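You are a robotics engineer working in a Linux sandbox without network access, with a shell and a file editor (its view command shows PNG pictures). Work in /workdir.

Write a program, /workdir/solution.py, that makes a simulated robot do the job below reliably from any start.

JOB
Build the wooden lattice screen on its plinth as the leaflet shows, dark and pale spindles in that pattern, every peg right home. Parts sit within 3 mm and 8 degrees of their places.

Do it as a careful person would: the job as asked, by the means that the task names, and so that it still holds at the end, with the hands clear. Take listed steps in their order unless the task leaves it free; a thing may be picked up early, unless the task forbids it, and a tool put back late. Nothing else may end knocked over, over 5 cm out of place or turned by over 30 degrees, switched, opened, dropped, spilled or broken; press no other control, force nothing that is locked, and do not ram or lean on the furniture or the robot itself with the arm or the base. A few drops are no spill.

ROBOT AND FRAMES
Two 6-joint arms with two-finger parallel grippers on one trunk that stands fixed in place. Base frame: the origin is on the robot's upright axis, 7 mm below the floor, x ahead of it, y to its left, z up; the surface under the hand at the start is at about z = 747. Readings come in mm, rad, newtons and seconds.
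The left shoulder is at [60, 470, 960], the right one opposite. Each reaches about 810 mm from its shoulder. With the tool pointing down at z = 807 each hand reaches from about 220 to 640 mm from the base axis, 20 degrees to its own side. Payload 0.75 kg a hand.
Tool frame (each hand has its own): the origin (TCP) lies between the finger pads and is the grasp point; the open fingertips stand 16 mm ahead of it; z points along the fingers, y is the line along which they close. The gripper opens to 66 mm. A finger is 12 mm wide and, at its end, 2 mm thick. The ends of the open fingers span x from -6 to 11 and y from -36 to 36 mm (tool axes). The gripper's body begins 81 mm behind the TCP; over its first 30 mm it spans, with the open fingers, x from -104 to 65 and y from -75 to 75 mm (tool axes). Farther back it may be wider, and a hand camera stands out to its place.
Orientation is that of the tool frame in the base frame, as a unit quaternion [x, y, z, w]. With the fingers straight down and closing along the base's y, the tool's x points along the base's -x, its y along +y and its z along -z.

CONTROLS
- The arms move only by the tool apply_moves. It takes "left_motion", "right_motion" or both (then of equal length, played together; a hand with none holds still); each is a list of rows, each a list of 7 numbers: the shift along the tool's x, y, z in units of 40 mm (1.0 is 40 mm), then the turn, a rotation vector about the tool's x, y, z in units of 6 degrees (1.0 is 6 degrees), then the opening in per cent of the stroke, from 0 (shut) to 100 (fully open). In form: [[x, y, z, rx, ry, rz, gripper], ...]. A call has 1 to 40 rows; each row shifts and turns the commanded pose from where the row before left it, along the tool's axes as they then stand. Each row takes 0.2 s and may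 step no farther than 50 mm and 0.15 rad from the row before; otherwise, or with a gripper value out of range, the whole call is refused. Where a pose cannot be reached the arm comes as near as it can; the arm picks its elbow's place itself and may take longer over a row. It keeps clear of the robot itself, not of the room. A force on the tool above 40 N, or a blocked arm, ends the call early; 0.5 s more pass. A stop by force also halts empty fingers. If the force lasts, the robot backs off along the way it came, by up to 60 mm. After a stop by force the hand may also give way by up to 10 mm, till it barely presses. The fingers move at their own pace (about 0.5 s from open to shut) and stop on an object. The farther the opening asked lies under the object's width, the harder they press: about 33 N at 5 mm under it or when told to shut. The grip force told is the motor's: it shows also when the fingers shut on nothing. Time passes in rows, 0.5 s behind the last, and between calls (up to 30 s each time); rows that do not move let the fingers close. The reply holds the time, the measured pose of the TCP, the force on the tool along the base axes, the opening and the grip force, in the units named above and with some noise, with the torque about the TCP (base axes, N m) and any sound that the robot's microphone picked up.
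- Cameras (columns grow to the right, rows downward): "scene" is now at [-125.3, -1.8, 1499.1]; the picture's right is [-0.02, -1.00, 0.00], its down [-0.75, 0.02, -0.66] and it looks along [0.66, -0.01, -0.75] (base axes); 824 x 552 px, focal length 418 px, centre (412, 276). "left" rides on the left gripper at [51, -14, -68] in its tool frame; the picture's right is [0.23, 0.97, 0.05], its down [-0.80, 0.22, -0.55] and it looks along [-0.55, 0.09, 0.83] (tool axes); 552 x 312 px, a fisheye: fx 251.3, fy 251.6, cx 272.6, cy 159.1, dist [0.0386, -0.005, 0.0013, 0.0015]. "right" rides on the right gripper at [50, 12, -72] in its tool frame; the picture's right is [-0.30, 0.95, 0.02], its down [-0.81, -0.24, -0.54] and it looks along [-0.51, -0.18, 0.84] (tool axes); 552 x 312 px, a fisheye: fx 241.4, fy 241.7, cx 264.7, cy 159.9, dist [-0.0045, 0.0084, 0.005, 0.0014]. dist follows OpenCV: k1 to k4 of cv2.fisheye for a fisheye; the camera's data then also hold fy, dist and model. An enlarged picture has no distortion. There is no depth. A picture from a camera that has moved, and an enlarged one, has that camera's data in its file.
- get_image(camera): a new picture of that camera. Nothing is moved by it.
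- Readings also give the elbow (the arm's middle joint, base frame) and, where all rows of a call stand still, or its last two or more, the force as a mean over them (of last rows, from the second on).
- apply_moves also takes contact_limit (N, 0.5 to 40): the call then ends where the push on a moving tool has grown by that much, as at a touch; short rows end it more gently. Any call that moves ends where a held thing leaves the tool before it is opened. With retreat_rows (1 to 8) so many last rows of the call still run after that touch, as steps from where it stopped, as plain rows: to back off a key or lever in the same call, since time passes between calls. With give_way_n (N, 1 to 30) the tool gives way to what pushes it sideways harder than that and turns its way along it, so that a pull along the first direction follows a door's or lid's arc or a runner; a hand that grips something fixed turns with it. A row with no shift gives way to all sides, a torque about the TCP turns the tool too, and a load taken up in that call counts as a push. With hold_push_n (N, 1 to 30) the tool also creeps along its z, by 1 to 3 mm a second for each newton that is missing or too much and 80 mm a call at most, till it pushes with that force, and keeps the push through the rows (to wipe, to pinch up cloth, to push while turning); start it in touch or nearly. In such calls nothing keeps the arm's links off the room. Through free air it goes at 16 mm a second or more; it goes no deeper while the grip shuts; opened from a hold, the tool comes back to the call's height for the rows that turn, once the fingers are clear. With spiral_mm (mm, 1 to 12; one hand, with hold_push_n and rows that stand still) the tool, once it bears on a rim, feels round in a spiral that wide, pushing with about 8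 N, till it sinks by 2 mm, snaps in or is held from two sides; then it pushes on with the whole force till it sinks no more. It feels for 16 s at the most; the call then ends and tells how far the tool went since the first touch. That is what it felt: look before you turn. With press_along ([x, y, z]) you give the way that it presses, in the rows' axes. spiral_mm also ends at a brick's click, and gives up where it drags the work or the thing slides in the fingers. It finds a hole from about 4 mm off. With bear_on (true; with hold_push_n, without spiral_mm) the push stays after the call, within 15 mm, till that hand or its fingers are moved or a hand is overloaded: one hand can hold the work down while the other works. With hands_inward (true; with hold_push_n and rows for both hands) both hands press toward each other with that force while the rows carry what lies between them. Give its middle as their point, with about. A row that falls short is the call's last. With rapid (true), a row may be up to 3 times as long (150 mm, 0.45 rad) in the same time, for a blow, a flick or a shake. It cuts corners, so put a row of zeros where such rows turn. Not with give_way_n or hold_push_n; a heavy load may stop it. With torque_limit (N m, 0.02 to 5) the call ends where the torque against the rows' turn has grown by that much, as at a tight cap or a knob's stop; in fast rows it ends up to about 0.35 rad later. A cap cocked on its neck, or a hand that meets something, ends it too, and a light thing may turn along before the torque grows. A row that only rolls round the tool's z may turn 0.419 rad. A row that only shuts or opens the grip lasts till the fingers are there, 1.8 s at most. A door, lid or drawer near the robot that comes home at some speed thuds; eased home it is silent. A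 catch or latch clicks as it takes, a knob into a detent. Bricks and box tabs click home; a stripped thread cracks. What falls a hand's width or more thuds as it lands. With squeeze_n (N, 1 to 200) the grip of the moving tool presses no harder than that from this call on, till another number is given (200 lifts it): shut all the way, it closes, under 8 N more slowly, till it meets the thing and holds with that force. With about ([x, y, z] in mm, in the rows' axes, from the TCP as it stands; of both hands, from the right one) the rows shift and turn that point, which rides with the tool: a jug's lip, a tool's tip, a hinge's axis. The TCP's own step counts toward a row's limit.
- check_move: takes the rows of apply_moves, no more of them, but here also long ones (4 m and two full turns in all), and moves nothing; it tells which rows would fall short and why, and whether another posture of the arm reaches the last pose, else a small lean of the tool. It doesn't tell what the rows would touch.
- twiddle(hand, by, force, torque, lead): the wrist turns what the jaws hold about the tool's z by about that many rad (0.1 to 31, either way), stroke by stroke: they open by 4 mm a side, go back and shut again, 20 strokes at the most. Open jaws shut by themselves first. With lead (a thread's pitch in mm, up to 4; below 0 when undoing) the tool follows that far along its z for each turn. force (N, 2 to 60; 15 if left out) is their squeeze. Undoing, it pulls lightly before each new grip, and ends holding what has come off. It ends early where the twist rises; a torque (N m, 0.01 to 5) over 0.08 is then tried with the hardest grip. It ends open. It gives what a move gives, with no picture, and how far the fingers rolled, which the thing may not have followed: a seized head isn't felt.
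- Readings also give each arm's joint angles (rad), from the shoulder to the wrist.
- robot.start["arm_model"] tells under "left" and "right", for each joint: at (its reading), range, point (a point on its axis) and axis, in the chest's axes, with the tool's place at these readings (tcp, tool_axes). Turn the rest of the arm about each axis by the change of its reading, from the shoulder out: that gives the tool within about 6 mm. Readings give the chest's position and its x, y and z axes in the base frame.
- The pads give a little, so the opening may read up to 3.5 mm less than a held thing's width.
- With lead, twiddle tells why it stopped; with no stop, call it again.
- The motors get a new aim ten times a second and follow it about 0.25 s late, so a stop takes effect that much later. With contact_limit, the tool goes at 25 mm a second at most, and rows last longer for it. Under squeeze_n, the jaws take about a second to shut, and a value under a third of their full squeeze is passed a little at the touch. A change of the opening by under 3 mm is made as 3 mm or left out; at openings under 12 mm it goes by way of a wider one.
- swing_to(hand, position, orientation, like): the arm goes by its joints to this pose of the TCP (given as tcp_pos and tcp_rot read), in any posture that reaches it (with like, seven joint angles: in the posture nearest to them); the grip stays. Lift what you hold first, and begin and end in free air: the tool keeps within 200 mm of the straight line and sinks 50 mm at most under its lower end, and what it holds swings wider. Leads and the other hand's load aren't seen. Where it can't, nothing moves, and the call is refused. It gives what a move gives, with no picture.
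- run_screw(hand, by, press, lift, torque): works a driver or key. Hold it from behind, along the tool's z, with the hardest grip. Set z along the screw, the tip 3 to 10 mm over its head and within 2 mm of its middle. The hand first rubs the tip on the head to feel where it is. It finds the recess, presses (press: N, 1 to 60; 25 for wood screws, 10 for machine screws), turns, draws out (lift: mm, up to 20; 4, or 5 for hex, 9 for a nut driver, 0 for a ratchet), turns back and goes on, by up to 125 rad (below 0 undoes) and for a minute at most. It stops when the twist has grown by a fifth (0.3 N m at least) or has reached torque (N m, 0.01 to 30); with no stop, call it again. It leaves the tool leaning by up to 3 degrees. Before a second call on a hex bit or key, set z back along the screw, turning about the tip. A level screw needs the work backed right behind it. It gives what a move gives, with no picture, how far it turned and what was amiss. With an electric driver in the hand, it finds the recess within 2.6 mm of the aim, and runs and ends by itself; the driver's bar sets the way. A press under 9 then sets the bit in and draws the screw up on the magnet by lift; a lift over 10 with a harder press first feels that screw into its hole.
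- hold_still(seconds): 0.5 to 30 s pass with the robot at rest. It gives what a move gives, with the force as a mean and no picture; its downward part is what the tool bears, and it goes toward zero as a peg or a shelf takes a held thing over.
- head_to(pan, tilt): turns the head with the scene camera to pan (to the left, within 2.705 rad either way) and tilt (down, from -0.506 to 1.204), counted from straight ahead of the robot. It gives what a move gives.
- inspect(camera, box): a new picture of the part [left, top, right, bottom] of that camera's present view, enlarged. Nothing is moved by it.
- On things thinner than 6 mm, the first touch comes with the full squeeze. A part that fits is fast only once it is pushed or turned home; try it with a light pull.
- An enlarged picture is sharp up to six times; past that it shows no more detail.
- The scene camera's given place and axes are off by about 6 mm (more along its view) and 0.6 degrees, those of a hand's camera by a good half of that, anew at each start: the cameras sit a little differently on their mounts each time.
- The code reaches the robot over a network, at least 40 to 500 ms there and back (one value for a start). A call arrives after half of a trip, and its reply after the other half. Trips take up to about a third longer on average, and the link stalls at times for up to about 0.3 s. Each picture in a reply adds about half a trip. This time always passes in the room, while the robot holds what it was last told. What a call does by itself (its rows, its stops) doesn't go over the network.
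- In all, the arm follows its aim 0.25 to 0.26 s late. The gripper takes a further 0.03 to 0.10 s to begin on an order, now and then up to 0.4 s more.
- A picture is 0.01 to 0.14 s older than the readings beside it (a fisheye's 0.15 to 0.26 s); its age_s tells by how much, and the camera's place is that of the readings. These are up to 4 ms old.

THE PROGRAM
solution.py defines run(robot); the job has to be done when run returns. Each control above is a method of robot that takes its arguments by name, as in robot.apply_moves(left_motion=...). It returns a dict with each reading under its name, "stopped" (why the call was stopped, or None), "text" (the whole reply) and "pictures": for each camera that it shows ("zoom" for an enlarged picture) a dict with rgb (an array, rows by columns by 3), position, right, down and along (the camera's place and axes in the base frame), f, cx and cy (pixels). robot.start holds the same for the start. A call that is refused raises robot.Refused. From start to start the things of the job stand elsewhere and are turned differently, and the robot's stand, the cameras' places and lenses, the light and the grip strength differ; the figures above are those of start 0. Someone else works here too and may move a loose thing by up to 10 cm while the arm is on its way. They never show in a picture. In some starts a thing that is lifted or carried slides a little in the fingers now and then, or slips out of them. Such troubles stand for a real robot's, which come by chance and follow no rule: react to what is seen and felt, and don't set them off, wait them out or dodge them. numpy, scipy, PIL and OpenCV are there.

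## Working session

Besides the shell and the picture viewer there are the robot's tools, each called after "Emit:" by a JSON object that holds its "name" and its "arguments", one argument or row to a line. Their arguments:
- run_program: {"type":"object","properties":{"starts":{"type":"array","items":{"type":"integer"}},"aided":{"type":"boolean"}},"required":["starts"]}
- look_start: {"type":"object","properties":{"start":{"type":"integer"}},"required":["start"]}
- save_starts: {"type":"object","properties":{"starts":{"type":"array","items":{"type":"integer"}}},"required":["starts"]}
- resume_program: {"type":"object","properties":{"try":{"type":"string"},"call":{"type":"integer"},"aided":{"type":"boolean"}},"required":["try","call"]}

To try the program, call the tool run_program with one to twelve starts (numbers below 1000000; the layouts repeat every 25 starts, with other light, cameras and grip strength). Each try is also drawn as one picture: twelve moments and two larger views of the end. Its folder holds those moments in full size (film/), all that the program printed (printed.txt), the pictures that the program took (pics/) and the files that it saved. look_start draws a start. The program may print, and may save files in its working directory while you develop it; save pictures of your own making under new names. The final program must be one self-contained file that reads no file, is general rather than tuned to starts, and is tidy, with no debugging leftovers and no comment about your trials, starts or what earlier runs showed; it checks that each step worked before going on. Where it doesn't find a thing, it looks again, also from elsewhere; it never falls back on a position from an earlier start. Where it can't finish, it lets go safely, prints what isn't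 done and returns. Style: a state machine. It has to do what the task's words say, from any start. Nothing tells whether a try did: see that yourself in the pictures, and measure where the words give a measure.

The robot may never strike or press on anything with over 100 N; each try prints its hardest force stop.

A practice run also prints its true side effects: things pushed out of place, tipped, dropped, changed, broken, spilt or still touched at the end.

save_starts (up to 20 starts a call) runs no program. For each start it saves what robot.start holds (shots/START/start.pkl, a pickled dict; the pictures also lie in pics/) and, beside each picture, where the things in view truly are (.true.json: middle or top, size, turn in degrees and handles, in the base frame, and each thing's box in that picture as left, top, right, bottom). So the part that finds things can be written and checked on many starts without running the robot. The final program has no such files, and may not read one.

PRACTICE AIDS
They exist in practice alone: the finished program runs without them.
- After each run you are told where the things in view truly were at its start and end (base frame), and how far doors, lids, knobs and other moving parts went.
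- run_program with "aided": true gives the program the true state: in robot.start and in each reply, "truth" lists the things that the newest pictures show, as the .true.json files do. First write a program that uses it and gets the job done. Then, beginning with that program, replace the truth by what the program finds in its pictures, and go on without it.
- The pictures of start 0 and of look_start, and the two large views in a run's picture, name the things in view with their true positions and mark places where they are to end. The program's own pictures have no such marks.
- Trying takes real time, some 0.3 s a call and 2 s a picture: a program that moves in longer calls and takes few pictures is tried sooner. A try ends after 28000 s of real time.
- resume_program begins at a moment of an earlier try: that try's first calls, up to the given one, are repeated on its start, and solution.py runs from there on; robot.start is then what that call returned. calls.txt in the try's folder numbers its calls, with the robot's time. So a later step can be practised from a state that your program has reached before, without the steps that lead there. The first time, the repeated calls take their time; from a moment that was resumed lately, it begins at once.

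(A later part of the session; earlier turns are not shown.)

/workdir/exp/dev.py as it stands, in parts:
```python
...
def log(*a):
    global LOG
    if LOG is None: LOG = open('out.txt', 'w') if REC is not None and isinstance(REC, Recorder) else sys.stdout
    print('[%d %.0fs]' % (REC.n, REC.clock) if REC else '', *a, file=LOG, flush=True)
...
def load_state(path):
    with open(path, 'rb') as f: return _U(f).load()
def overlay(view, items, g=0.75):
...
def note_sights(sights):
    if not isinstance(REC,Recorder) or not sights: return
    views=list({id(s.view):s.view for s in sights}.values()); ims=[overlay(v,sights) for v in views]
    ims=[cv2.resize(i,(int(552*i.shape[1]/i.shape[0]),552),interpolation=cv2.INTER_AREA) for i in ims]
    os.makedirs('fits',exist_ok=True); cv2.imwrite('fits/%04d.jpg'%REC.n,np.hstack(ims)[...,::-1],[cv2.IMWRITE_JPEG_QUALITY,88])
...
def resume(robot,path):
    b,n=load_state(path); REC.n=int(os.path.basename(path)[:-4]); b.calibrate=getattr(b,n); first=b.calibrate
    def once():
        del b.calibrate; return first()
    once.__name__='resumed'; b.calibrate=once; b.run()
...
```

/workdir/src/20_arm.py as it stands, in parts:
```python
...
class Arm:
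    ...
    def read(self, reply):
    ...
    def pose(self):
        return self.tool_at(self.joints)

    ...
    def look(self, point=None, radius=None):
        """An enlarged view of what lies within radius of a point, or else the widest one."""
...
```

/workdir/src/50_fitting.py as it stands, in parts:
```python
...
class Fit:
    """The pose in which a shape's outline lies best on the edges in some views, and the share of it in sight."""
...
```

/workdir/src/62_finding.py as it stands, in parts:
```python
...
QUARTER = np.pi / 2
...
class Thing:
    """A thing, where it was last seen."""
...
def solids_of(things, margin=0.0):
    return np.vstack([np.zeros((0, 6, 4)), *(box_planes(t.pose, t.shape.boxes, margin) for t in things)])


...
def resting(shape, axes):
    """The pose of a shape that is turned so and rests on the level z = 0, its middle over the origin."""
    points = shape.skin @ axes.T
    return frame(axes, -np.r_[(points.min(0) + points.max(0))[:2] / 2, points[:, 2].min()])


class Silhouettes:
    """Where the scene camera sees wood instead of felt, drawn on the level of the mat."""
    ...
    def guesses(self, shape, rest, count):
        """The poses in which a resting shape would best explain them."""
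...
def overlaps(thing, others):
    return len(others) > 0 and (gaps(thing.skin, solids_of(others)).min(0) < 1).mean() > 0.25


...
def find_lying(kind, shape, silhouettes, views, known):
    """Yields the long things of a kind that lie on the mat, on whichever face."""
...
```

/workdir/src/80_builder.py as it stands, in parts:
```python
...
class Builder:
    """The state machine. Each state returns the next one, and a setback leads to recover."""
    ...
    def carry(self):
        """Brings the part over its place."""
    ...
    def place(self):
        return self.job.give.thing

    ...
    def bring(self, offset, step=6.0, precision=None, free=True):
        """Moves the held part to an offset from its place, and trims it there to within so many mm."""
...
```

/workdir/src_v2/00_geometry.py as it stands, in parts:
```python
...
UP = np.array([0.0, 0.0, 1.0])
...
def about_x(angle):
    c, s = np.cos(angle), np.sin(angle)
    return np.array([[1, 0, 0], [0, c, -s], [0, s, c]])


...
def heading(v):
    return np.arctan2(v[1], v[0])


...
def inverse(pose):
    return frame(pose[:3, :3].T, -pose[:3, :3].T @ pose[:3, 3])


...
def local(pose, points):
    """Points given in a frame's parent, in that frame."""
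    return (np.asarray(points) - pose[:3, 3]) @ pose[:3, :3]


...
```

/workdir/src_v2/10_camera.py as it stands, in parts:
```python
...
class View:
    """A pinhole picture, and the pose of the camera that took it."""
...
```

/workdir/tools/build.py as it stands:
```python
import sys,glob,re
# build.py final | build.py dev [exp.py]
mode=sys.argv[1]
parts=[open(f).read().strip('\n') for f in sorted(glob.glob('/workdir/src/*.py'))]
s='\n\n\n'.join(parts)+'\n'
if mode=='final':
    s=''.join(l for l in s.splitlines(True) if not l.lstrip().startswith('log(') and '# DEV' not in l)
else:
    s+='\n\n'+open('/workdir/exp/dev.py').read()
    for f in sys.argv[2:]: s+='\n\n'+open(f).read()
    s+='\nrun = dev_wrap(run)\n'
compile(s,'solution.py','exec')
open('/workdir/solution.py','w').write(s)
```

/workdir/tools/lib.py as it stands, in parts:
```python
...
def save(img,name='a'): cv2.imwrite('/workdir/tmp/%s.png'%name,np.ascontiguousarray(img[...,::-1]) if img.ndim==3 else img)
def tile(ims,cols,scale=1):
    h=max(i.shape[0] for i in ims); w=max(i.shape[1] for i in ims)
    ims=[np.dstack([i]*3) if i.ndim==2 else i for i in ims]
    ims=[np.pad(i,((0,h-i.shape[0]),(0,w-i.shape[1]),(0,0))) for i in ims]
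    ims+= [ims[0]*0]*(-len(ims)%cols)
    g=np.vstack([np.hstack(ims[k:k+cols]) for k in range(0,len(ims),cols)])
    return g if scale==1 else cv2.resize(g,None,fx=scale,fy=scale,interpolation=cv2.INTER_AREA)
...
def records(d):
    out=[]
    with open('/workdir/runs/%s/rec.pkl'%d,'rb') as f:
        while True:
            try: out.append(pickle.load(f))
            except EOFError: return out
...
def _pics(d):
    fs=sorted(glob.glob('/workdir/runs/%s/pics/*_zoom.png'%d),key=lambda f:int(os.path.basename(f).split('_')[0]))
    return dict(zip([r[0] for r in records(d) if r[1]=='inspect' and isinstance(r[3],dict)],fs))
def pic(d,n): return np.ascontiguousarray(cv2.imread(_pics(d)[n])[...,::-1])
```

```bash
cd /workdir && head -12 runs/017_start7/out.txt | grep -v route | cut -c1-200; grep -n "missing\|plinth" runs/017_start7/out.txt | head; cat > tools/f3.py <<'EOF'
exec(open('/workdir/tools/lib.py').read())
def views_of(d,B,lo,hi):
    out=[]
    for n,name,kw,r in records(d):
        if isinstance(r,dict) and 'left_tcp_pos' in r and n<=hi:
            for a in B.arms: a.read(r)
        if name=='inspect' and lo<=n<=hi:
            p=dict(r['pictures']['zoom']); p['rgb']=pic(d,n); o={'scene':B.head,'left':B.arms[0],'right':B.arms[1]}[kw['camera']]; v=View(p,o); v.n=n; out.append(v)
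    return out
EOF
sed -n '2,$p' tools/f3.py >> tools/lib.py; cat > tools/f3.py <<'EOF'
exec(open('/workdir/tools/lib.py').read())
d='017_start7'; f=sorted(glob.glob('runs/%s/st/*'%d),key=lambda f:int(os.path.basename(f)[:-4]))[0]; b,_=load_state(f); B=b.bench
V=views_of(d,B,0,20); mos=[v for v in V if v.owner is B.head][:6]
S=Silhouettes(B.mat,mos); known=[t for t in B.loose+B.built if t.kind in('plinth','rack','rail','crest')]
F=list(find_lying('bar',B.shapes['bar'],S,mos,known)); print([(t.middle,t.quality) for t in F])
save(tile([overlay(v,[(t.shape,t.pose) for t in F]) for v in mos[2:]],2,.8))
EOF
python3 tools/f3.py
```

```text
[41 48s] located 8 of 8
[41 48s] z 741.3042344786327 [-0.65  0.12 -0.22  1.2   0.45  0.62] [-0.13 -0.23  0.12  1.   -1.47 -2.91]
38:[82 100s] plinth 0.7492186450080303 0.9714220885276242 [486.36 -20.73 740.3 ] 740.5178347145816
41:[82 100s] missing {}
[(array([383.55,   5.52, 750.17]), np.float64(0.801652397556076))]
```

View /workdir/tmp/a.png

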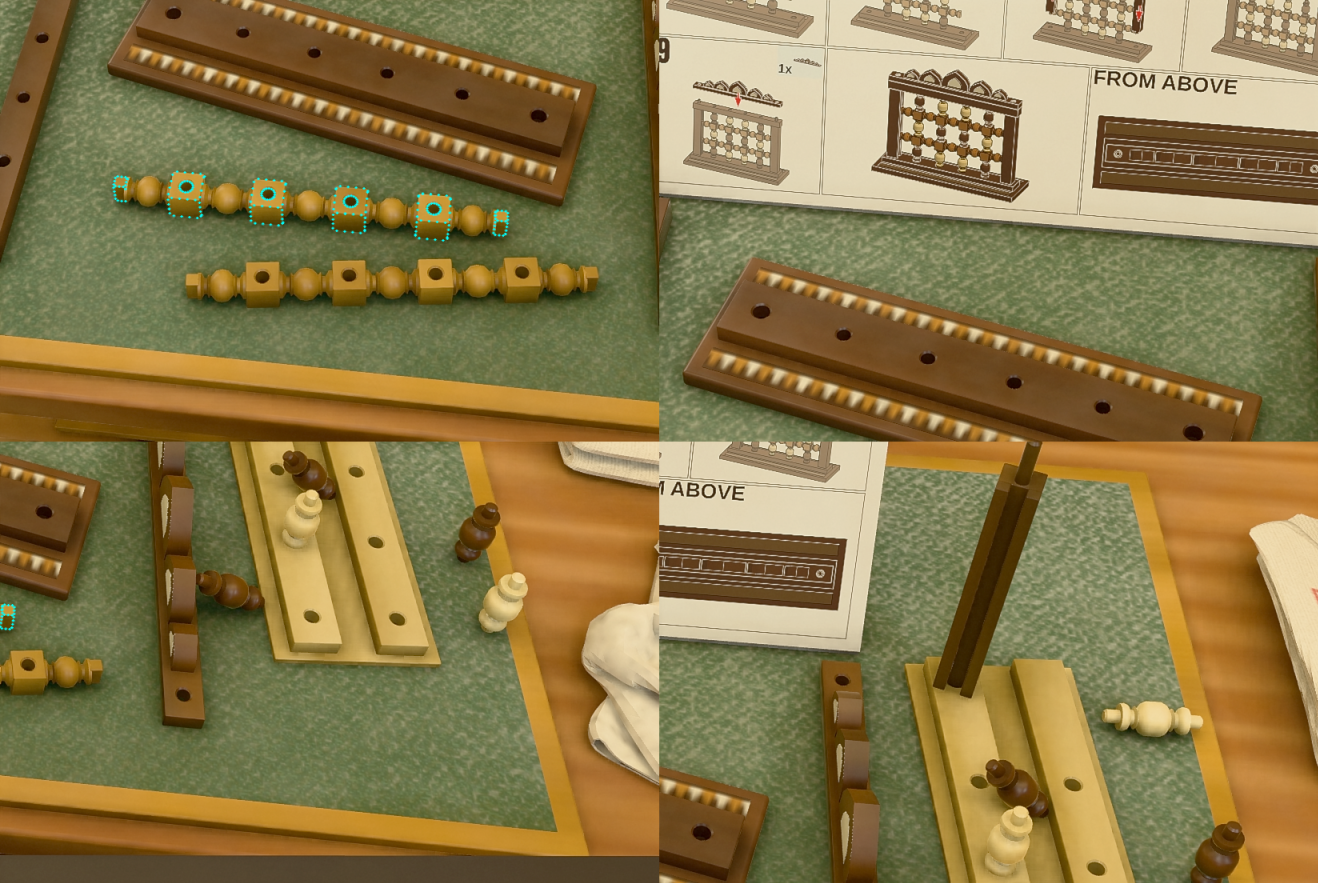

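```bash
cd /workdir && cat > tools/f4.py <<'EOF'
exec(open('/workdir/tools/f3.py').read().split('F=list')[0])
shape=B.shapes['bar']; rests=[resting(shape, about_x(QUARTER*r)) for r in (0,1)]
for g in S.guesses(shape,rests[0],12):
    fs=[Fit(shape,g@r,(7,3,1,0,0,1.5),mos,solids_of(known),about=g) for r in rests]
    print(g[:3,3],round(np.degrees(heading(g[:3,0]))),overlaps(Thing('bar',shape,g@rests[0]),known),[(round(f.quality,2),round(f.share,2),f.pose[:2,3].round()) for f in fs])
print(B.mat.pose[:3,3],B.mat.HALF)
EOF
python3 tools/f4.py | sed 's/np.float64//g'
```

```text
[ 418.94 -220.78  740.52] -6 True [((0.42), (0.24), array([ 423., -224.])), ((0.55), (0.42), array([ 419., -214.]))]
[ 466.68 -225.73  740.52] -6 True [((0.53), (0.19), array([ 464., -228.])), ((0.43), (0.46), array([ 463., -212.]))]
[461.6  191.01 740.52] -6 True [((0.49), (0.68), array([484., 188.])), ((0.35), (0.47), array([471., 199.]))]
[515.32 185.45 740.52] -6 True [((0.5), (0.49), array([534., 182.])), ((0.43), (0.61), array([498., 195.]))]
[647.98 388.86 740.52] -6 False [((0.27), (1.0), array([636., 391.])), ((0.26), (1.0), array([652., 392.]))]
[ 679.67 -353.36  740.52] 156 False [((0.5), (0.85), array([ 679., -351.])), ((0.64), (0.81), array([ 671., -366.]))]
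[382.14   6.22 740.52] 84 False [((0.8), (1.0), array([384.,   6.])), ((0.63), (1.0), array([374.,   7.]))]
[ 624.82 -329.58  740.52] 156 False [((0.4), (0.91), array([ 631., -329.])), ((0.49), (0.86), array([ 632., -340.]))]
[ 226.2  -276.21  740.52] 84 False [((0.27), (1.0), array([ 231., -278.])), ((0.28), (1.0), array([ 222., -278.]))]
[445.07 409.88 740.52] -6 False [((0.26), (1.0), array([443., 412.])), ((0.27), (1.0), array([447., 414.]))]
[528.7  256.45 740.52] 0 True [((0.31), (0.65), array([526., 264.])), ((0.35), (0.62), array([525., 274.]))]
[245.37 -91.2  740.52] 84 False [((0.26), (0.85), array([251., -94.])), ((0.34), (0.51), array([227., -90.]))]
[542.62 -26.49 740.52] [270 430]
```

```bash
cd /workdir && cat >> tools/lib.py <<'EOF'
EOF
cat > tools/sub.py <<'EOF'
import glob
def path(k): return glob.glob('/workdir/src/%s*'%k)[0]
def sub(k, old, new):
    s=open(path(k)).read(); assert s.count(old)==1,(k,old,s.count(old)); open(path(k),'w').write(s.replace(old,new))
def between(k, start, end, new):
    s=open(path(k)).read(); i=s.index(start); j=s.index(end,i) if end else len(s); open(path(k),'w').write(s[:i]+new+s[j:])
EOF
sed -n 1,75p src/30_mat.py; cat tools/c4.py | head -30
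```

```text
# ---------------------------------------------------------------- the mat, and calibration on it

def log_colour(rgb):
    return np.log(np.asarray(rgb, np.float32) + 4)


def greenness(logs):
    return 1.3 * logs[..., 1] - logs[..., 0] - 0.3 * logs[..., 2]


def like_felt(logs, felt, slack=1.0):
    """Where log colours are those of the mat's felt."""
    change = logs - felt
    tint = np.hypot((change[..., 1] - change[..., 0]) / 0.16, (change[..., 1] - change[..., 2]) / 0.25)
    return (tint < slack) & (np.abs(change[..., 1]) < 0.6 * slack)


def felt_colour(logs):
    """The log colour of the felt, from pixels of which a good share shows it."""
    logs = logs[(logs[:, 1] > np.log(40)) & (logs[:, 1] < np.log(235))]
    if len(logs) < 200:
        return None
    green = logs[:, 1] - logs[:, 0] + 0.3 * np.minimum(logs[:, 1] - logs[:, 2], 0.5)
    return np.median(logs[green >= np.percentile(green, 75)], 0)


class Chart:
    """A level grid of cells: rows run along a frame's x, columns along its y."""

    def __init__(self, pose, low, high, cell):
        self.pose, self.low, self.cell = pose, np.array(low, float), cell
        self.shape = tuple(int(v) for v in (np.array(high) - low) / cell)

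    def points(self, cells, height=0.0):
        flat = self.low + np.asarray(cells) * self.cell
        return carry(self.pose, np.concatenate([flat, np.full_like(flat[..., :1], height)], -1))

    def cells(self, points):
        return (local(self.pose, points)[..., :2] - self.low) / self.cell

    def draw(self, view, image, height=0.0):
        """A view's image as it falls on the grid at a height, and where it does."""
        coarse = np.meshgrid(*(np.arange(-4, n + 4, 4) + 1.5 for n in self.shape), indexing="ij")
        pixels = np.clip(view.project(self.points(np.stack(coarse, -1), height)), -2000, 3000).astype(np.float32)
        pixels = cv2.resize(pixels, None, fx=4, fy=4)[4:4 + self.shape[0], 4:4 + self.shape[1]]
        return cv2.remap(image, pixels, None, cv2.INTER_LINEAR), view.inside(pixels)


def find_mat(view, z):
    """The pose of the green mat: x away from the robot, y to the left."""
    chart = Chart(frame(position=(0, 0, z)), (100, -900), (1100, 900), 3.0)
    logs = blur(log_colour(chart.draw(view, view.rgb)[0]), 1)
    felt = felt_colour(logs[70:190, 210:390].reshape(-1, 3))
    if felt is None:
        return None
    mask = cv2.morphologyEx(like_felt(logs, felt).astype(np.uint8), cv2.MORPH_OPEN, np.ones((3, 3)))
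    count, labels, stats, _ = cv2.connectedComponentsWithStats(cv2.dilate(mask, np.ones((13, 13))))
    if count < 2:
        return None
    cells = np.argwhere((labels == 1 + np.argmax(stats[1:, cv2.CC_STAT_AREA])) & (mask > 0))
    middle, size, angle = cv2.minAreaRect(cells.astype(np.float32))
    if not (650 < max(size) * chart.cell < 1000 and 380 < min(size) * chart.cell < 650):
        return None
    return frame(about_z(np.radians((angle + 45) % 90 - 45)), chart.points(middle))


class Mat:
    """A map of the speckle of the felt, against which any camera's pose can be measured."""

    HALF = np.array([270, 430])
    PATCH = 32

    def __init__(self, pose, views):
        self.pose = pose
        self.chart = Chart(pose, -self.HALF - 60, self.HALF + 60, 1.0)
exec(open('/workdir/tools/lib.py').read())
for st in sys.argv[1:]:
    d='016_start'+st
    head,arms,mat,mosaic,V,leaf=load_state('runs/%s/survey2.pkl'%d); T=truth_of(d); K=load_state('runs/%s/things.pkl'%d)
    views=mosaic+V[:4]+V[9:13]; sh=make_shapes(K[0].shape.scale)
    A=np.array([t.middle for t in K if t.kind in('plinth','stile')]); B=np.array([min((t['centre'] for t in T),key=lambda c:norm(a-c)) for a in A])
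    M=cv2.estimateAffinePartial2D(np.float32(B[:,:2]),np.float32(A[:,:2]),method=cv2.LMEDS)[0]
    for t in T: t['p']=np.r_[M@np.r_[t['centre'][:2],1],t['centre'][2]+(A-B)[:,2].mean()]
    t0=time.time(); QS.clear(); F=list(itertools.islice(find_spindles(sh['spindle'],mat,views,K),12)); out=[]
    for t in T:
        if 'spindle' in t['name']:
            f=min(F,key=lambda f:norm(f.middle-t['p'])); e=norm(f.middle-t['p']); dt=np.degrees(np.arccos(abs(f.pose[2,2])))-min(t['tilt'],180-t['tilt'])
            if e>3 or abs(dt)>3 or f.tone[0]!=t['name'][0]: out.append((t['name'],t['centre'],round(e),round(dt)))
    q=np.array(QS); print(st,len(F),len(q),'min true %.2f max false %.2f'%(min(f.quality for f in F),np.r_[q[q<=SURE['spindle']],0].max()),out,'%.0fs'%(time.time()-t0))
    save_state(K+F,'runs/%s/things2.pkl'%d)
```

Emit:
{"name": "resume_program", "arguments": {
  "try": "017_start5",
  "call": 650,
  "aided": true
}}

```text
start 5: the program ran to its end; ended at 1006 s after 230 calls; force stops 0; side effects: the hand isn't clear of ls crest; picture: runs/018_start5/film.png
truly, at the start (base frame, mm): screen plinth middle [491.0, 23.0, 769.0], turned -76.0 degrees; grooved stile middle [525.0, 384.0, 862.0], turned -78.0 degrees; grooved stile middle [420.0, -358.0, 862.0], turned -16.0 degrees; dark spindle middle [427.0, -251.0, 785.0], turned 80.0 degrees; pale spindle middle [341.0, 405.0, 767.0], turned -168.0 degrees; pale spindle middle [401.0, 413.0, 785.0], turned 29.0 degrees; dark spindle middle [539.0, -230.0, 767.0], turned -163.0 degrees; turned bar middle [314.0, 5.0, 767.0], turned 94.0 degrees; pale spindle middle [438.0, -409.0, 785.0], turned -1.0 degrees; dark spindle middle [287.0, 277.0, 767.0], turned 102.0 degrees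; dark spindle middle [556.0, -331.0, 793.0], turned 101.0 degrees; pale spindle middle [520.0, 285.0, 785.0], turned 133.0 degrees; turned bar middle [364.0, -14.0, 767.0], turned 91.0 degrees; dark spindle middle [604.0, -187.0, 767.0], turned 30.0 degrees; pale spindle middle [380.0, 327.0, 790.0], turned 43.0 degrees; pale spindle middle [487.0, -290.0, 783.0], turned 26.0 degrees
truly, at the end (base frame, mm): screen plinth middle [491.0, 23.0, 769.0], turned -76.0 degrees; grooved stile middle [460.0, 147.0, 868.0], turned -76.0 degrees; grooved stile middle [522.0, -102.0, 868.0], turned 96.0 degrees; dark spindle middle [350.0, 8.0, 767.0], turned -167.0 degrees; pale spindle middle [639.0, -242.0, 767.0], turned -127.0 degrees; pale spindle middle [485.0, 48.0, 800.0], turned -80.0 degrees; dark spindle middle [388.0, -12.0, 767.0], turned -33.0 degrees; turned bar middle [319.0, 37.0, 767.0], turned 107.0 degrees; dark spindle middle [267.0, 58.0, 767.0], turned 95.0 degrees; dark spindle middle [510.0, -52.0, 800.0], turned 151.0 degrees; pale spindle middle [424.0, 13.0, 767.0], turned -134.0 degrees; turned bar middle [491.0, 23.0, 830.0], turned 104.0 degrees; dark spindle middle [305.0, -49.0, 767.0], turned 93.0 degrees; pale spindle middle [467.0, -186.0, 767.0], turned 136.0 degrees; pale spindle middle [552.0, -178.0, 767.0], turned -77.0 degrees; dark spindle middle [473.0, 98.0, 800.0], turned 148.0 degrees
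In state check: the crest does not sit in its place.
```

View /workdir/runs/018_start5/film.png

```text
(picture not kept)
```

```bash
cd /workdir && grep -v "trim\|route" runs/018_start5/out.txt | cut -c1-190 | head -48
```

```text
[655 742s] JOB 15 stile None left cost 0.8 0.8 ((0, 0, 142), -24, 180) from [524.08 384.35 859.34] to [462.33 147.77 865.77]  [0.   0.38 1.58 0.45 1.12 1.61] [0.55 0.39 1.54 0.36 0.94 2.18]
[661 750s]   refit [(62, 0.66), (135, 0.78)] [-1.37  0.27 -0.14  0.02  0.06 -0.  ] err [ 0.48 -0.12  0.31]
[663 754s]   at part [ 0.58 -0.21  0.22 -0.05 -0.02 -0.17]
[664 755s]   shut 23.0 23.63817316862513
[669 760s]   gauge [(97, 0.73), (46, 0.8), (102, 0.88), (116, 0.78)] shift [-1.71  0.61  0.66] err [ 0.59 -0.12 -0.24 -0.01  0.01 -0.02] part [-0.25  0.07 -1.23  0.17  0.15 -0.06]
[670 761s]   brought [-2.67 10.67 18.82] now [-1.05  9.96 19.3  -1.91 10.7  19.3 ] out [ 0.79 -0.62]
[673 763s]   gauge [(95, 0.71), (30, 0.84), (109, 0.85), (116, 0.78)] shift [-0.01  0.    0.04] err [ 0.4   0.09  0.51 -0.06  0.    0.01] part [ 0.36 -0.02  0.33 -0.14  0.18 -0.02]
[674 763s]   sway [ 0.71  0.16 -0.07] 0.6905006938397666
[682 770s]   brought [-2.07  8.24 17.82] now [-1.89  7.8  17.52 -2.09  8.   17.51] out [ 0.79 -0.62]
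[686 774s]   brought [-0.73  2.91 17.82] now [-0.56  2.3  17.75 -0.89  3.03 17.75] out [ 0.78 -0.62]
[687 777s] TEXT heard: thud, thud, thud, thud
[687 777s]   rocked 1.9421933647127032 [-0.36  1.68 17.44 -0.15  2.19 17.44]
[688 777s]   sway [ 1.63  0.15 -0.27] 0.2570617217789995
[690 780s]   brought [-0.23  0.44 14.82] now [-0.47  0.03 14.52 -0.78  0.13 14.52] out [ 0.78 -0.63]
[691 781s]   brought [-0.37  0.71  6.82] now [ 1.2  -2.06 11.7   0.68 -0.52 11.7 ] out [ 0.78 -0.63]
[692 783s]   pressed [ 0.74 -1.7  11.75  0.52  0.37 11.74]
[693 784s]   pressed [ 0.35 -1.64 11.79  0.71  0.82 11.77]
[696 786s]   gauge [(88, 0.68), (26, 0.82), (82, 0.85), (103, 0.73)] shift [-0.16 -0.03  0.04] err [ 0.28  0.35 -0.12 -0.06  0.02  0.02] part [-0.15  0.03 -0.37  0.19 -2.54  0.09]
[696 786s]   inserted [-0.73  5.52 11.49  1.02 -0.66 11.39]
[700 789s]   gauge [(96, 0.71), (27, 0.83), (69, 0.85), (107, 0.73)] shift [ 0.05  0.01 -0.02] err [ 0.38  0.37  0.02 -0.1   0.02  0.02] part [-0.07  0.13  0.28 -0.19  0.    0.31]
[701 791s]   brought [-2.68 10.67 18.82] now [-2.58 10.48 19.83 -1.75 10.2  19.82] out [ 0.79 -0.62]
[704 792s]   gauge [(94, 0.7), (29, 0.81), (120, 0.84), (117, 0.75)] shift [ 0.05  0.02 -0.  ] err [ 0.29  0.27  0.27 -0.1  -0.01 -0.  ] part [ 0.04 -0.36 -0.1   0.15  0.09 -0.01]
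[705 792s]   sway [ 1.37  0.07 -0.16] 0.2509573495222421
[710 797s]   brought [-2.07  8.24 17.82] now [-1.99  8.65 17.71 -1.78  9.48 17.71] out [ 0.79 -0.62]
[712 799s]   brought [-0.73  2.91 17.82] now [-1.08  3.74 17.06 -0.92  3.33 17.06] out [ 0.78 -0.62]
[713 802s]   rocked 2.399171231301053 [ 0.06  1.92 19.64 -0.95  2.8  19.63]
[714 802s]   sway [ 1.51  0.13 -0.19] 0.2516900441186937
[717 806s]   brought [-0.23  0.44 14.82] now [-0.2   0.12 14.18 -0.56 -0.38 14.18] out [ 0.78 -0.63]
[718 807s]   brought [-0.37  0.71  6.82] now [-0.32  0.09  7.97 -0.43 -0.42  7.97] out [ 0.78 -0.63]
[719 808s]   brought [-0.  -0.  -0.5] now [ 0.33 -0.08  0.98  0.39 -0.55  0.98] out [ 0.78 -0.63]
[722 810s]   gauge [(88, 0.68), (26, 0.84), (67, 0.84), (104, 0.72)] shift [-0.23 -0.12  0.08] err [ 0.28  0.29 -0.37 -0.12  0.02  0.04] part [ 0.21  0.3  -0.04  0.12 -0.03 -0.  ]
[722 810s]   inserted [ 0.55 -0.02  0.46  0.36 -0.65  0.46]
[727 815s]   check [(92, 0.78), (109, 0.83)] [ 0.52 -0.28  0.15  0.63 -0.13  0.15]
[727 815s] JOB 16 stile None right cost 1.8 1.8 ((0, 0, 105), -50, 180) from [ 421.83 -356.88  859.29] to [ 523.09 -100.01  865.77]  [ 0.66  0.09  2.43 -1.55  0.68 -0.86] [0.4  0.84 1.07 0.9
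[734 824s]   refit [(98, 0.81), (42, 0.73)] [-0.61  0.26  0.18  0.17  0.21 -0.37] err [ 0.68 -0.44  0.56]
[737 829s]   at part [ 1.05  0.5   1.09  0.25 -0.27 -0.14]
[738 830s]   shut 23.0 23.63817316862513
[740 835s] REFUSED swing_to it found no way there; nothing moved
[745 849s]   gauge [(86, 0.76), (37, 0.73), (140, 0.81), (79, 0.76)] shift [-0.1  -0.26 -0.1 ] err [ 0.32 -0.53  0.75  0.01  0.05  0.03] part [ 1.17  0.03 -0.81 -1.34  0.4   0.93]
[746 851s]   brought [  2.68 -10.67  18.82] now [  2.85 -11.25  17.92   3.53 -11.65  17.92] out [0.79 0.61]
[749 852s]   gauge [(82, 0.75), (43, 0.7), (137, 0.77), (79, 0.75)] shift [ 0.05 -0.05  0.03] err [-0.1  -0.19  1.11  0.06  0.03  0.01] part [-0.08  0.11 -0.22  0.03 -0.06  0.16]
[750 852s]   sway [-1.36  0.01  0.04] 0.242949790507523
[751 854s]   brought [ 2.07 -8.24 17.82] now [ 1.68 -7.69 17.99  1.8  -8.52 17.98] out [0.79 0.61]
[753 856s]   brought [ 0.73 -2.91 17.82] now [ 1.37 -2.9  19.44  1.48 -2.15 19.43] out [0.78 0.62]
[754 860s]   rocked 2.5415004138541297 [ 2.21 -1.94 18.57  0.72 -2.57 18.56]
[755 860s]   sway [ 0.83 -0.08 -0.03] 0.2570630058729651
[756 864s]   rocked 1.6624244189148496 [ 1.   -0.94 18.12  0.71 -2.06 18.11]
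[757 864s]   sway [-1.43  0.01 -0.02] 0.23407214681414984
```

```bash
cd /workdir && cat > tools/g1.py <<'EOF'
exec(open('/workdir/tools/lib.py').read())
d='018_start5'; b,_=load_state('runs/017_start5/st/655.pkl'); a=b.bench.arms[0]; Rp=b.bench.plinth.pose[:3,:3]
b2,_=load_state(sorted(glob.glob('runs/%s/st/69*'%d))[0]); G=b2.grip
for n,name,kw,r in records(d):
    if 674<n<=691 and name=='apply_moves':
        a.read(r); H=b2.error@a.pose@inverse(b2.job.take.relative)
        print(n,len(kw['left_motion']),local(b2.place.pose,carry(H,[[0,0,35],[0,0,95]])).ravel()-[0,0,35,0,0,95],a.force)
        if n==687: print(np.cumsum(np.array(kw['left_motion'])[:,:3]*40@(b2.place.pose[:3,:3].T@a.pose[:3,:3]).T,0).T)
save(tile([pic(d,674),pic(d,673),pic(d,688),pic(d,696)],2,.8))
EOF
python3 tools/g1.py
```

```text
675 1 [-9.89 -0.86 13.83 -9.65 -0.57 13.83] [-12.    7.1  -2.2]
676 1 [-8.98  1.62 15.03 -8.89  1.57 15.03] [10.3 -5.2 -3. ]
677 1 [-8.47  1.18 15.26 -8.55  1.12 15.26] [ 2.3 -1.4 -3. ]
678 1 [-9.62 -0.51 14.95 -9.5  -0.3  14.95] [-2.3  1.2 -3.4]
679 1 [-10.05  -0.49  14.83  -9.83  -0.14  14.83] [-3.   1.3 -3.6]
680 1 [-8.21  0.67 15.48 -8.37  0.63 15.48] [ 1.5 -0.4 -2.1]
681 1 [-7.8   0.97 15.6  -8.07  0.78 15.6 ] [ 6.3 -4.7 -0.3]
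682 1 [-8.45  0.24 15.37 -8.52  0.27 15.37] [ 6.4 -4.6 -2.5]
683 4 [-5.35  0.62 16.33 -5.26  0.49 16.33] [-12.    8.4  -2.1]
684 1 [-3.28  2.11 17.27 -3.49  1.84 17.27] [ 4.1 -2.  -0.5]
685 1 [-4.48 -1.39 15.48 -4.47 -0.97 15.48] [-10.4   4.9  -1.5]
686 1 [-2.92  0.19 15.61 -3.15  0.22 15.61] [ 0.3 -1.1 -2.1]
687 13 [-2.19  0.34 15.3  -2.32  0.51 15.29] [14.1 -9.1 -1. ]
[[ 0.    0.23  0.45  0.54  1.13  0.88  0.54  0.2  -0.04 -0.13 -0.66 -0.45 -0.15]
 [-1.24 -4.43 -6.85 -7.78 -5.38 -3.06  0.14  3.36  5.73  6.61  3.38  1.02 -2.21]
 [ 3.71  4.91  4.99  5.02 -4.8  -4.99 -5.24 -5.49 -5.67 -5.73  4.46  4.54  4.63]]
689 3 [-0.25  0.77 13.2  -0.5   0.73 13.2 ] [-4.2  2.9  1.6]
690 1 [-0.55 -0.31 12.38 -0.6  -0.32 12.38] [ 0.8 -1.8 -1.2]
691 5 [1.55 0.84 9.56 1.06 0.87 9.56] [ 1.  -0.9  8.6]
```

View /workdir/tmp/a.png

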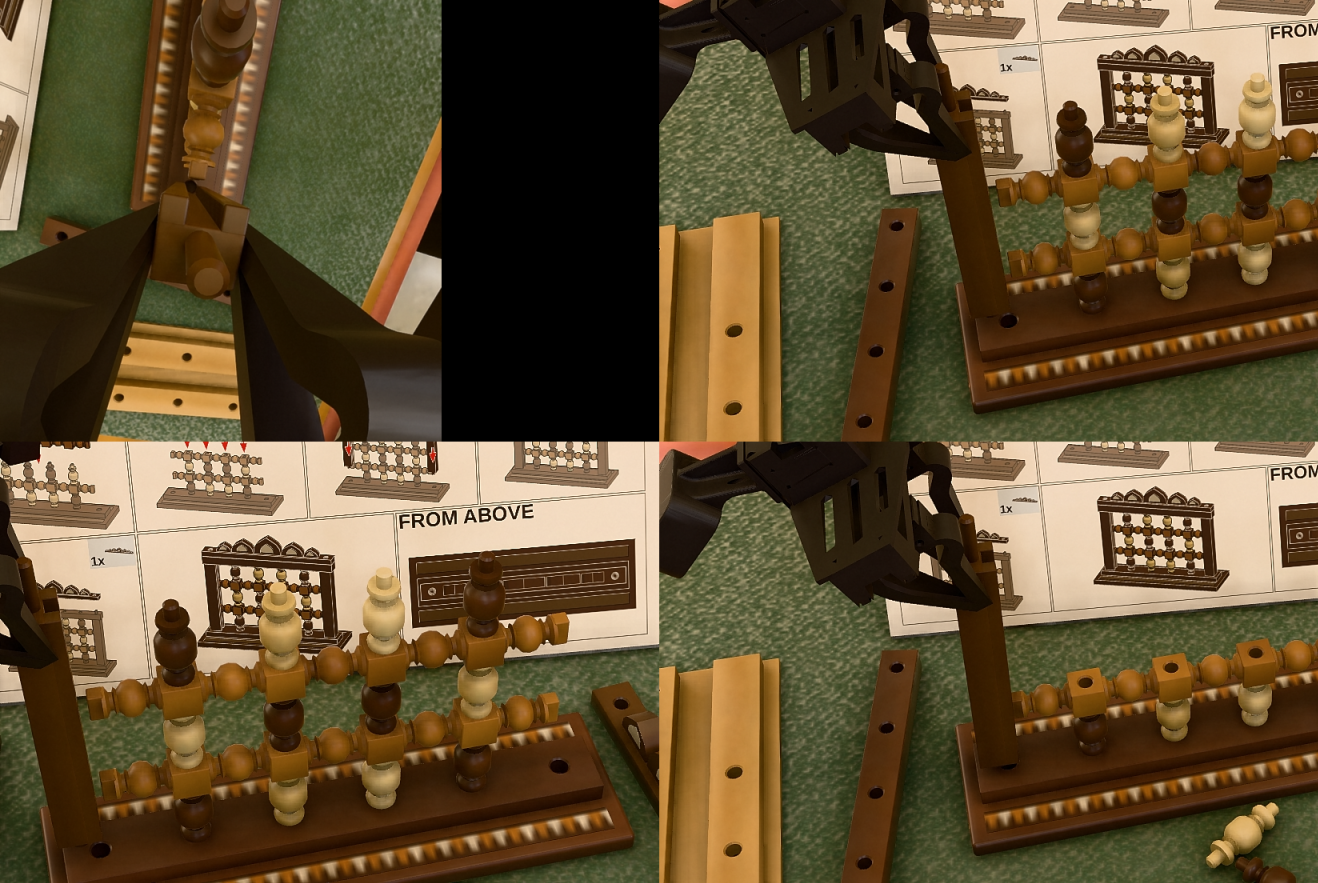

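```bash
cd /workdir && python3 - <<'EOF'
s=open('tools/lib.py').read()
s=s.replace("""    return dict(zip([r[0] for r in records(d) if r[1]=='inspect' and isinstance(r[3],dict)],fs))""","""    ns=[r[0] for r in records(d) if r[1]=='inspect' and isinstance(r[3],dict)]
    return dict(zip(ns,fs[len(fs)-len(ns):]))""")
open('tools/lib.py','w').write(s)
EOF
grep -h "heard" runs/017_start*/out.txt runs/018_start5/out.txt; cat > tools/g2.py <<'EOF'
exec(open('/workdir/tools/lib.py').read())
save(tile([pic('018_start5',688),pic('017_start5',686),pic('017_start5',709),pic('017_start5',729)],2,.8))
EOF
python3 tools/g2.py
```

```text
[871 953s] TEXT heard: thud
[687 777s] TEXT heard: thud, thud, thud, thud
```

View /workdir/tmp/a.png

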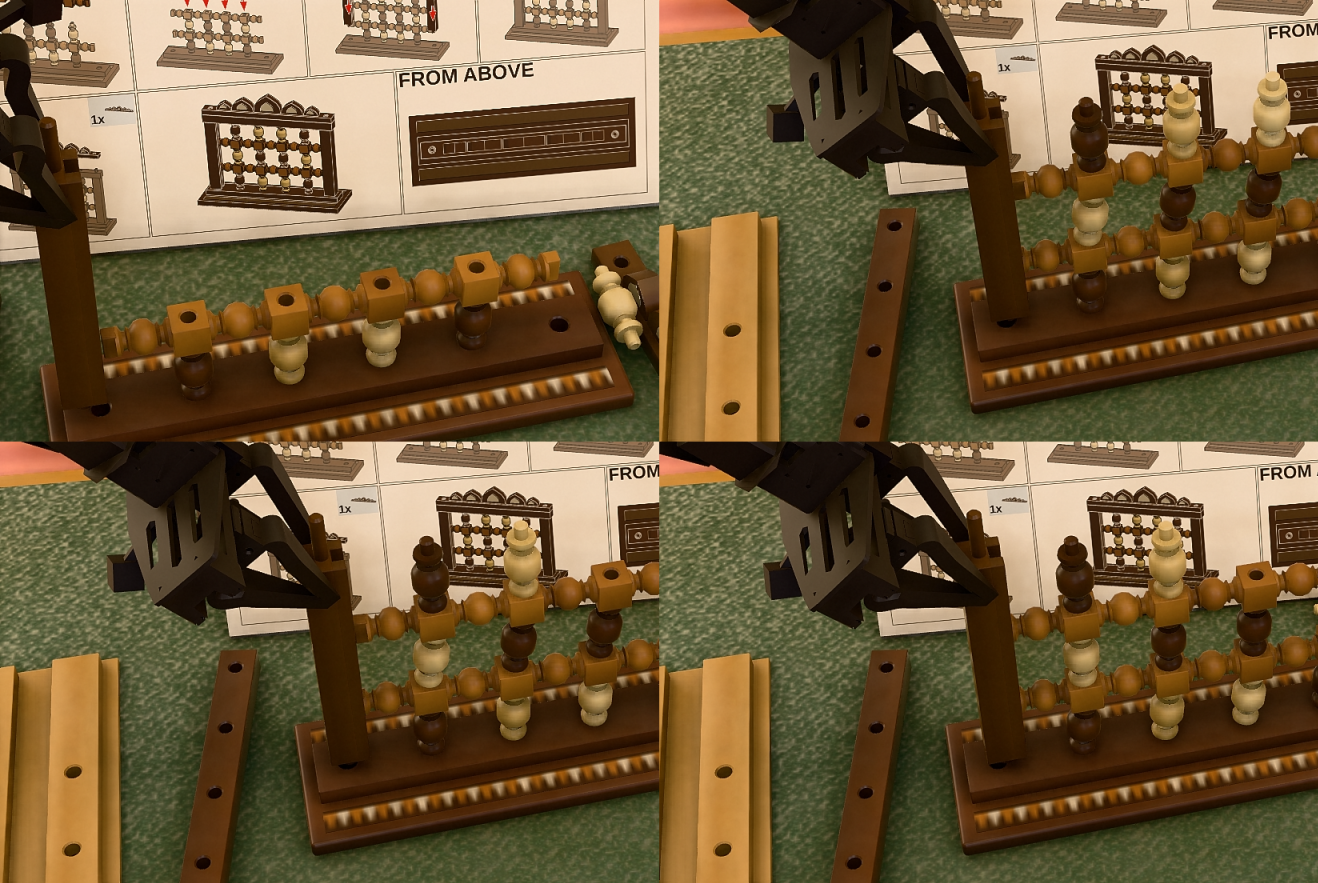

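```bash
cd /workdir && cat > exp/r2.py <<'EOF'
def probe(self,tag):
    B=self.bench; bars=[t for t in B.built if t.kind=='bar']; v=B.head.look(bars[1].middle-[0,0,20],120); h=self.arm.look(); h.pose=self.error@h.pose
    held=self.held; held.pose=self.error@held.pose; out=[]; S=[]
    for bar in bars:
        f=Fit(bar.shape,bar.pose,(3,3,1,1,.5,1),[v,h],solids_of([held]+[t for t in B.built if t is not bar],-.2)); S+=f.sights
        tip=carry(f.pose,[[-120,0,10],[120,0,10]])-carry(bar.pose,[[-120,0,10],[120,0,10]]); out.append((tip@B.plinth.pose[:3,:3]).ravel().round(1)); out.append(round(f.quality,2))
    note_sights(S)
    st=local(self.place.pose,carry(held.pose,[[0,0,35],[0,0,95]]))
    log('PROBE',tag,'stile',st[:,:2].ravel().round(1),(st[0,2]-35).round(1),'bars',*out)
    if out[3]<.4: raise SystemExit
def engage(self):
    X,Y=self.place.pose[:3,0],self.place.pose[:3,1]
    for x,y in [(9,0),(7,0),(5.5,0),(4,0),(3,0),(3,1),(3,2),(3,3),(3,4),(3,2),(3,0),(3,-2),(3,-4),(3,0),(9,0),(9,5),(5,5),(3,5),(1,5),(3,4),(3,2),(3,0),(3,-2)]:
        self.bring((self.entry+6)*UP-x*X+y*Y,2,0.7 if x>8 else None); probe(self,(x,y))
Builder.engage=engage
def run(robot): resume(robot,'/workdir/runs/017_start5/st/655.pkl')
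EOF
python3 tools/build.py dev exp/r2.py; grep -v "trim\|route" runs/018_start5/out.txt | sed -n '49,$p' | grep -v "brought" | cut -c1-170
```

```text
[763 872s]   pressed [ 1.26 -0.46 10.06  1.52 -1.07 10.06]
[764 873s]   pressed [ 0.88 -0.26  9.8   2.42 -1.22  9.79]
[767 874s]   gauge [(68, 0.71), (59, 0.72), (120, 0.8), (80, 0.78)] shift [-0.02  0.35  0.01] err [ 0.72 -0.88  0.31 -0.11  0.06  0.06] part [ 0.38 -0.3   0.21 -0.01 -0.0
[767 874s]   inserted [ 1.33 -1.12  9.16  2.98 -1.26  9.15]
[771 878s]   gauge [(81, 0.75), (77, 0.68), (125, 0.77), (80, 0.76)] shift [ 0.   -0.1  -0.03] err [ 0.69 -0.95  0.26 -0.11  0.03  0.09] part [ 0.02  0.02  0.18 -0.02  0.
[775 881s]   gauge [(82, 0.76), (46, 0.69), (134, 0.79), (79, 0.74)] shift [-0.02 -0.03 -0.01] err [ 0.78 -0.66  0.25 -0.06  0.05  0.09] part [-0.21 -0.01 -0.08 -0.05 -0.
[776 881s]   sway [-1.74  0.18 -0.2 ] 0.23974058610565493
[781 888s]   rocked 2.1350383863392586 [-0.68 -2.13 18.36 -1.66 -2.86 18.35]
[782 888s]   sway [-1.46 -0.03 -0.15] 0.2316471140217619
[790 896s]   gauge [(68, 0.69), (57, 0.71), (119, 0.77), (80, 0.78)] shift [0.06 0.19 0.05] err [ 0.87 -0.89  0.4  -0.12  0.07  0.06] part [ 0.06 -0.15  0.05  0.08 -0.12 
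[790 896s]   inserted [ 0.73 -0.83  1.04  0.97 -0.28  1.04]
[795 901s]   check [(105, 0.74), (126, 0.75)] [ 0.63 -0.6   0.21  0.92 -2.45  0.2 ]
[795 901s] JOB 17 rail None left cost 2.8 2.8 ((-20, 0, 11), 36, 0) from [415.67 225.32 764.08] to [491.79  24.25 945.55]  [ 0.86  0.46  2.18  1.71 -0.49 -0.93] [ 0.66  0
[802 911s]   refit [(96, 0.86), (117, 0.84)] [-0.05 -0.17  0.21  0.    0.02 -0.01] err [ 0.48 -2.04  0.04]
[804 915s]   at part [ 0.96 -0.81  0.97 -0.06 -0.07  0.12]
[805 916s]   shut 23.0 23.63817316862513
[807 920s] REFUSED swing_to it found no way there; nothing moved
[811 929s]   gauge [(1328, 0.36), (126, 0.88), (51, 0.9)] shift [ 0.29 -1.26 -0.05] err [-0.27  1.1   0.21 -0.04 -0.01  0.02] part [-1.05  0.75 -0.28  0.37  0.01 -0.11]
[815 932s]   gauge [(1318, 0.36), (126, 0.88), (50, 0.89)] shift [ 0.02 -0.52  0.06] err [-0.17  0.97  0.13 -0.01  0.   -0.01] part [ 0.4   0.11  0.48  0.05  0.03 -0.04]
[824 941s]   gauge [(1242, 0.32), (122, 0.86), (51, 0.86)] shift [ 0.13 -1.17 -0.08] err [-0.06  1.44  0.17 -0.    0.   -0.02] part [-0.82 -0.3   0.27  0.11  3.57  0.16]
[824 941s]   half [ 0.52  1.47 12.78 -0.55  0.71 29.29]
[828 945s]   gauge [(1149, 0.35), (103, 0.75), (34, 0.53)] shift [-0.27  1.35 -0.03] err [ 0.34  0.41  0.15  0.12  0.04 -0.1 ] part [ 1.08 -0.17  0.7   0.02  6.57  0.05]
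[828 945s]   inserted [ 0.19 -7.39  1.4   1.2  -8.23 26.05]
[832 950s]   gauge [(1331, 0.37), (110, 0.87), (36, 0.89)] shift [-0.06  1.75  0.04] err [-0.29  0.23 -0.08  0.02  0.   -0.04] part [-0.83  0.57 -1.35 -0.15  1.17  0.3 ]
[836 954s]   gauge [(1322, 0.37), (102, 0.89), (35, 0.92)] shift [-0.04 -0.09  0.05] err [-0.17  0.21 -0.04  0.03  0.   -0.03] part [-0.07 -0.   -0.15 -0.08 -0.05 -0.04]
[844 961s]   gauge [(1208, 0.37), (102, 0.89), (36, 0.91)] shift [0.02 0.03 0.07] err [-0.23  0.09 -0.09  0.03  0.   -0.04] part [-0.03 -0.24 -0.16  0.09  0.05  0.04]
[844 961s]   half [ 0.11 -0.49 20.38  0.22 -0.47 19.55]
[848 965s]   gauge [(859, 0.41), (15, 0.9), (87, 0.88), (34, 0.92)] shift [-0.1   0.08 -0.  ] err [-0.05  0.19 -0.16 -0.   -0.    0.01] part [ 0.25 -0.03  0.11 -0.11 -0.0
[848 965s]   inserted [-0.24  0.05  1.18 -0.37  0.02  0.21]
[853 970s]   check [(63, 0.83), (143, 0.86)] [ 0.3   0.    0.46  0.14 -0.04 -0.13]
[853 970s] JOB 18 crest None right cost 0.1 3.4 ((0, 0, 34), 0, 0) from [ 462.59 -184.51  781.45] to [393.38 -95.15 780.36] VIA [ 0.62  0.69  1.41 -0.    1.04  0.27] [ 0.
[859 979s]   refit [(215, 0.69), (262, 0.73)] [-0.03 -0.13  0.16 -0.15 -0.15  0.07] err [0.47 0.11 0.02]
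[861 983s]   at part [-0.44  0.17  0.26  0.1   0.04  0.21]
[862 984s]   shut 13.0 13.78893434836466
[869 991s]   held 0.6720452818699179 [ 0.45 -1.24  0.6  -0.24  0.65  0.18]
[883 1006s]   check [(211, 0.33), (270, 0.34)] [-0.29 -0.91 -1.68  0.31 -0.84  0.21]
[883 1006s] SETBACK check the crest does not sit in its place
[883 1006s] real 615 s, cpu 16 s
```

Emit:
{"name": "resume_program", "arguments": {
  "try": "017_start5",
  "call": 650
}}

```text
start 5: the program ran to its end; ended at 837 s after 120 calls; force stops 0; side effects: ls stile0 is still touched; picture: runs/019_start5/film.png
truly, at the start (base frame, mm): screen plinth middle [491.0, 23.0, 769.0], turned -76.0 degrees; grooved stile middle [525.0, 384.0, 862.0], turned -78.0 degrees; grooved stile middle [420.0, -358.0, 862.0], turned -16.0 degrees; dark spindle middle [427.0, -251.0, 785.0], turned 80.0 degrees; pale spindle middle [341.0, 405.0, 767.0], turned -168.0 degrees; pale spindle middle [401.0, 413.0, 785.0], turned 29.0 degrees; dark spindle middle [539.0, -230.0, 767.0], turned -163.0 degrees; turned bar middle [314.0, 5.0, 767.0], turned 94.0 degrees; pale spindle middle [438.0, -409.0, 785.0], turned -1.0 degrees; dark spindle middle [287.0, 277.0, 767.0], turned 102.0 degrees; dark spindle middle [556.0, -331.0, 793.0], turned 101.0 degrees; pale spindle middle [520.0, 285.0, 785.0], turned 133.0 degrees; turned bar middle [364.0, -14.0, 767.0], turned 91.0 degrees; dark spindle middle [604.0, -187.0, 767.0], turned 30.0 degrees; pale spindle middle [380.0, 327.0, 790.0], turned 43.0 degrees; pale spindle middle [487.0, -290.0, 783.0], turned 26.0 degrees
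truly, at the end (base frame, mm): screen plinth middle [491.0, 23.0, 769.0], turned -76.0 degrees; grooved stile middle [458.0, 151.0, 886.0], turned -76.0 degrees; grooved stile middle [419.0, -358.0, 862.0], turned -19.0 degrees; dark spindle middle [484.0, 47.0, 859.0], turned -40.0 degrees; pale spindle middle [593.0, 96.0, 767.0], turned 48.0 degrees; pale spindle middle [485.0, 47.0, 800.0], turned -77.0 degrees; dark spindle middle [497.0, -3.0, 859.0], turned -1.0 degrees; turned bar middle [490.0, 21.0, 889.0], turned 104.0 degrees; pale spindle middle [497.0, -3.0, 800.0], turned -17.0 degrees; dark spindle middle [471.0, 96.0, 918.0], turned -10.0 degrees; dark spindle middle [510.0, -53.0, 800.0], turned 148.0 degrees; pale spindle middle [472.0, 96.0, 859.0], turned -2.0 degrees; turned bar middle [491.0, 22.0, 830.0], turned 104.0 degrees; dark spindle middle [172.0, -75.0, 56.0], turned -131.0 degrees; pale spindle middle [510.0, -53.0, 859.0], turned 69.0 degrees; pale spindle middle [496.0, -3.0, 918.0], turned 178.0 degrees
```

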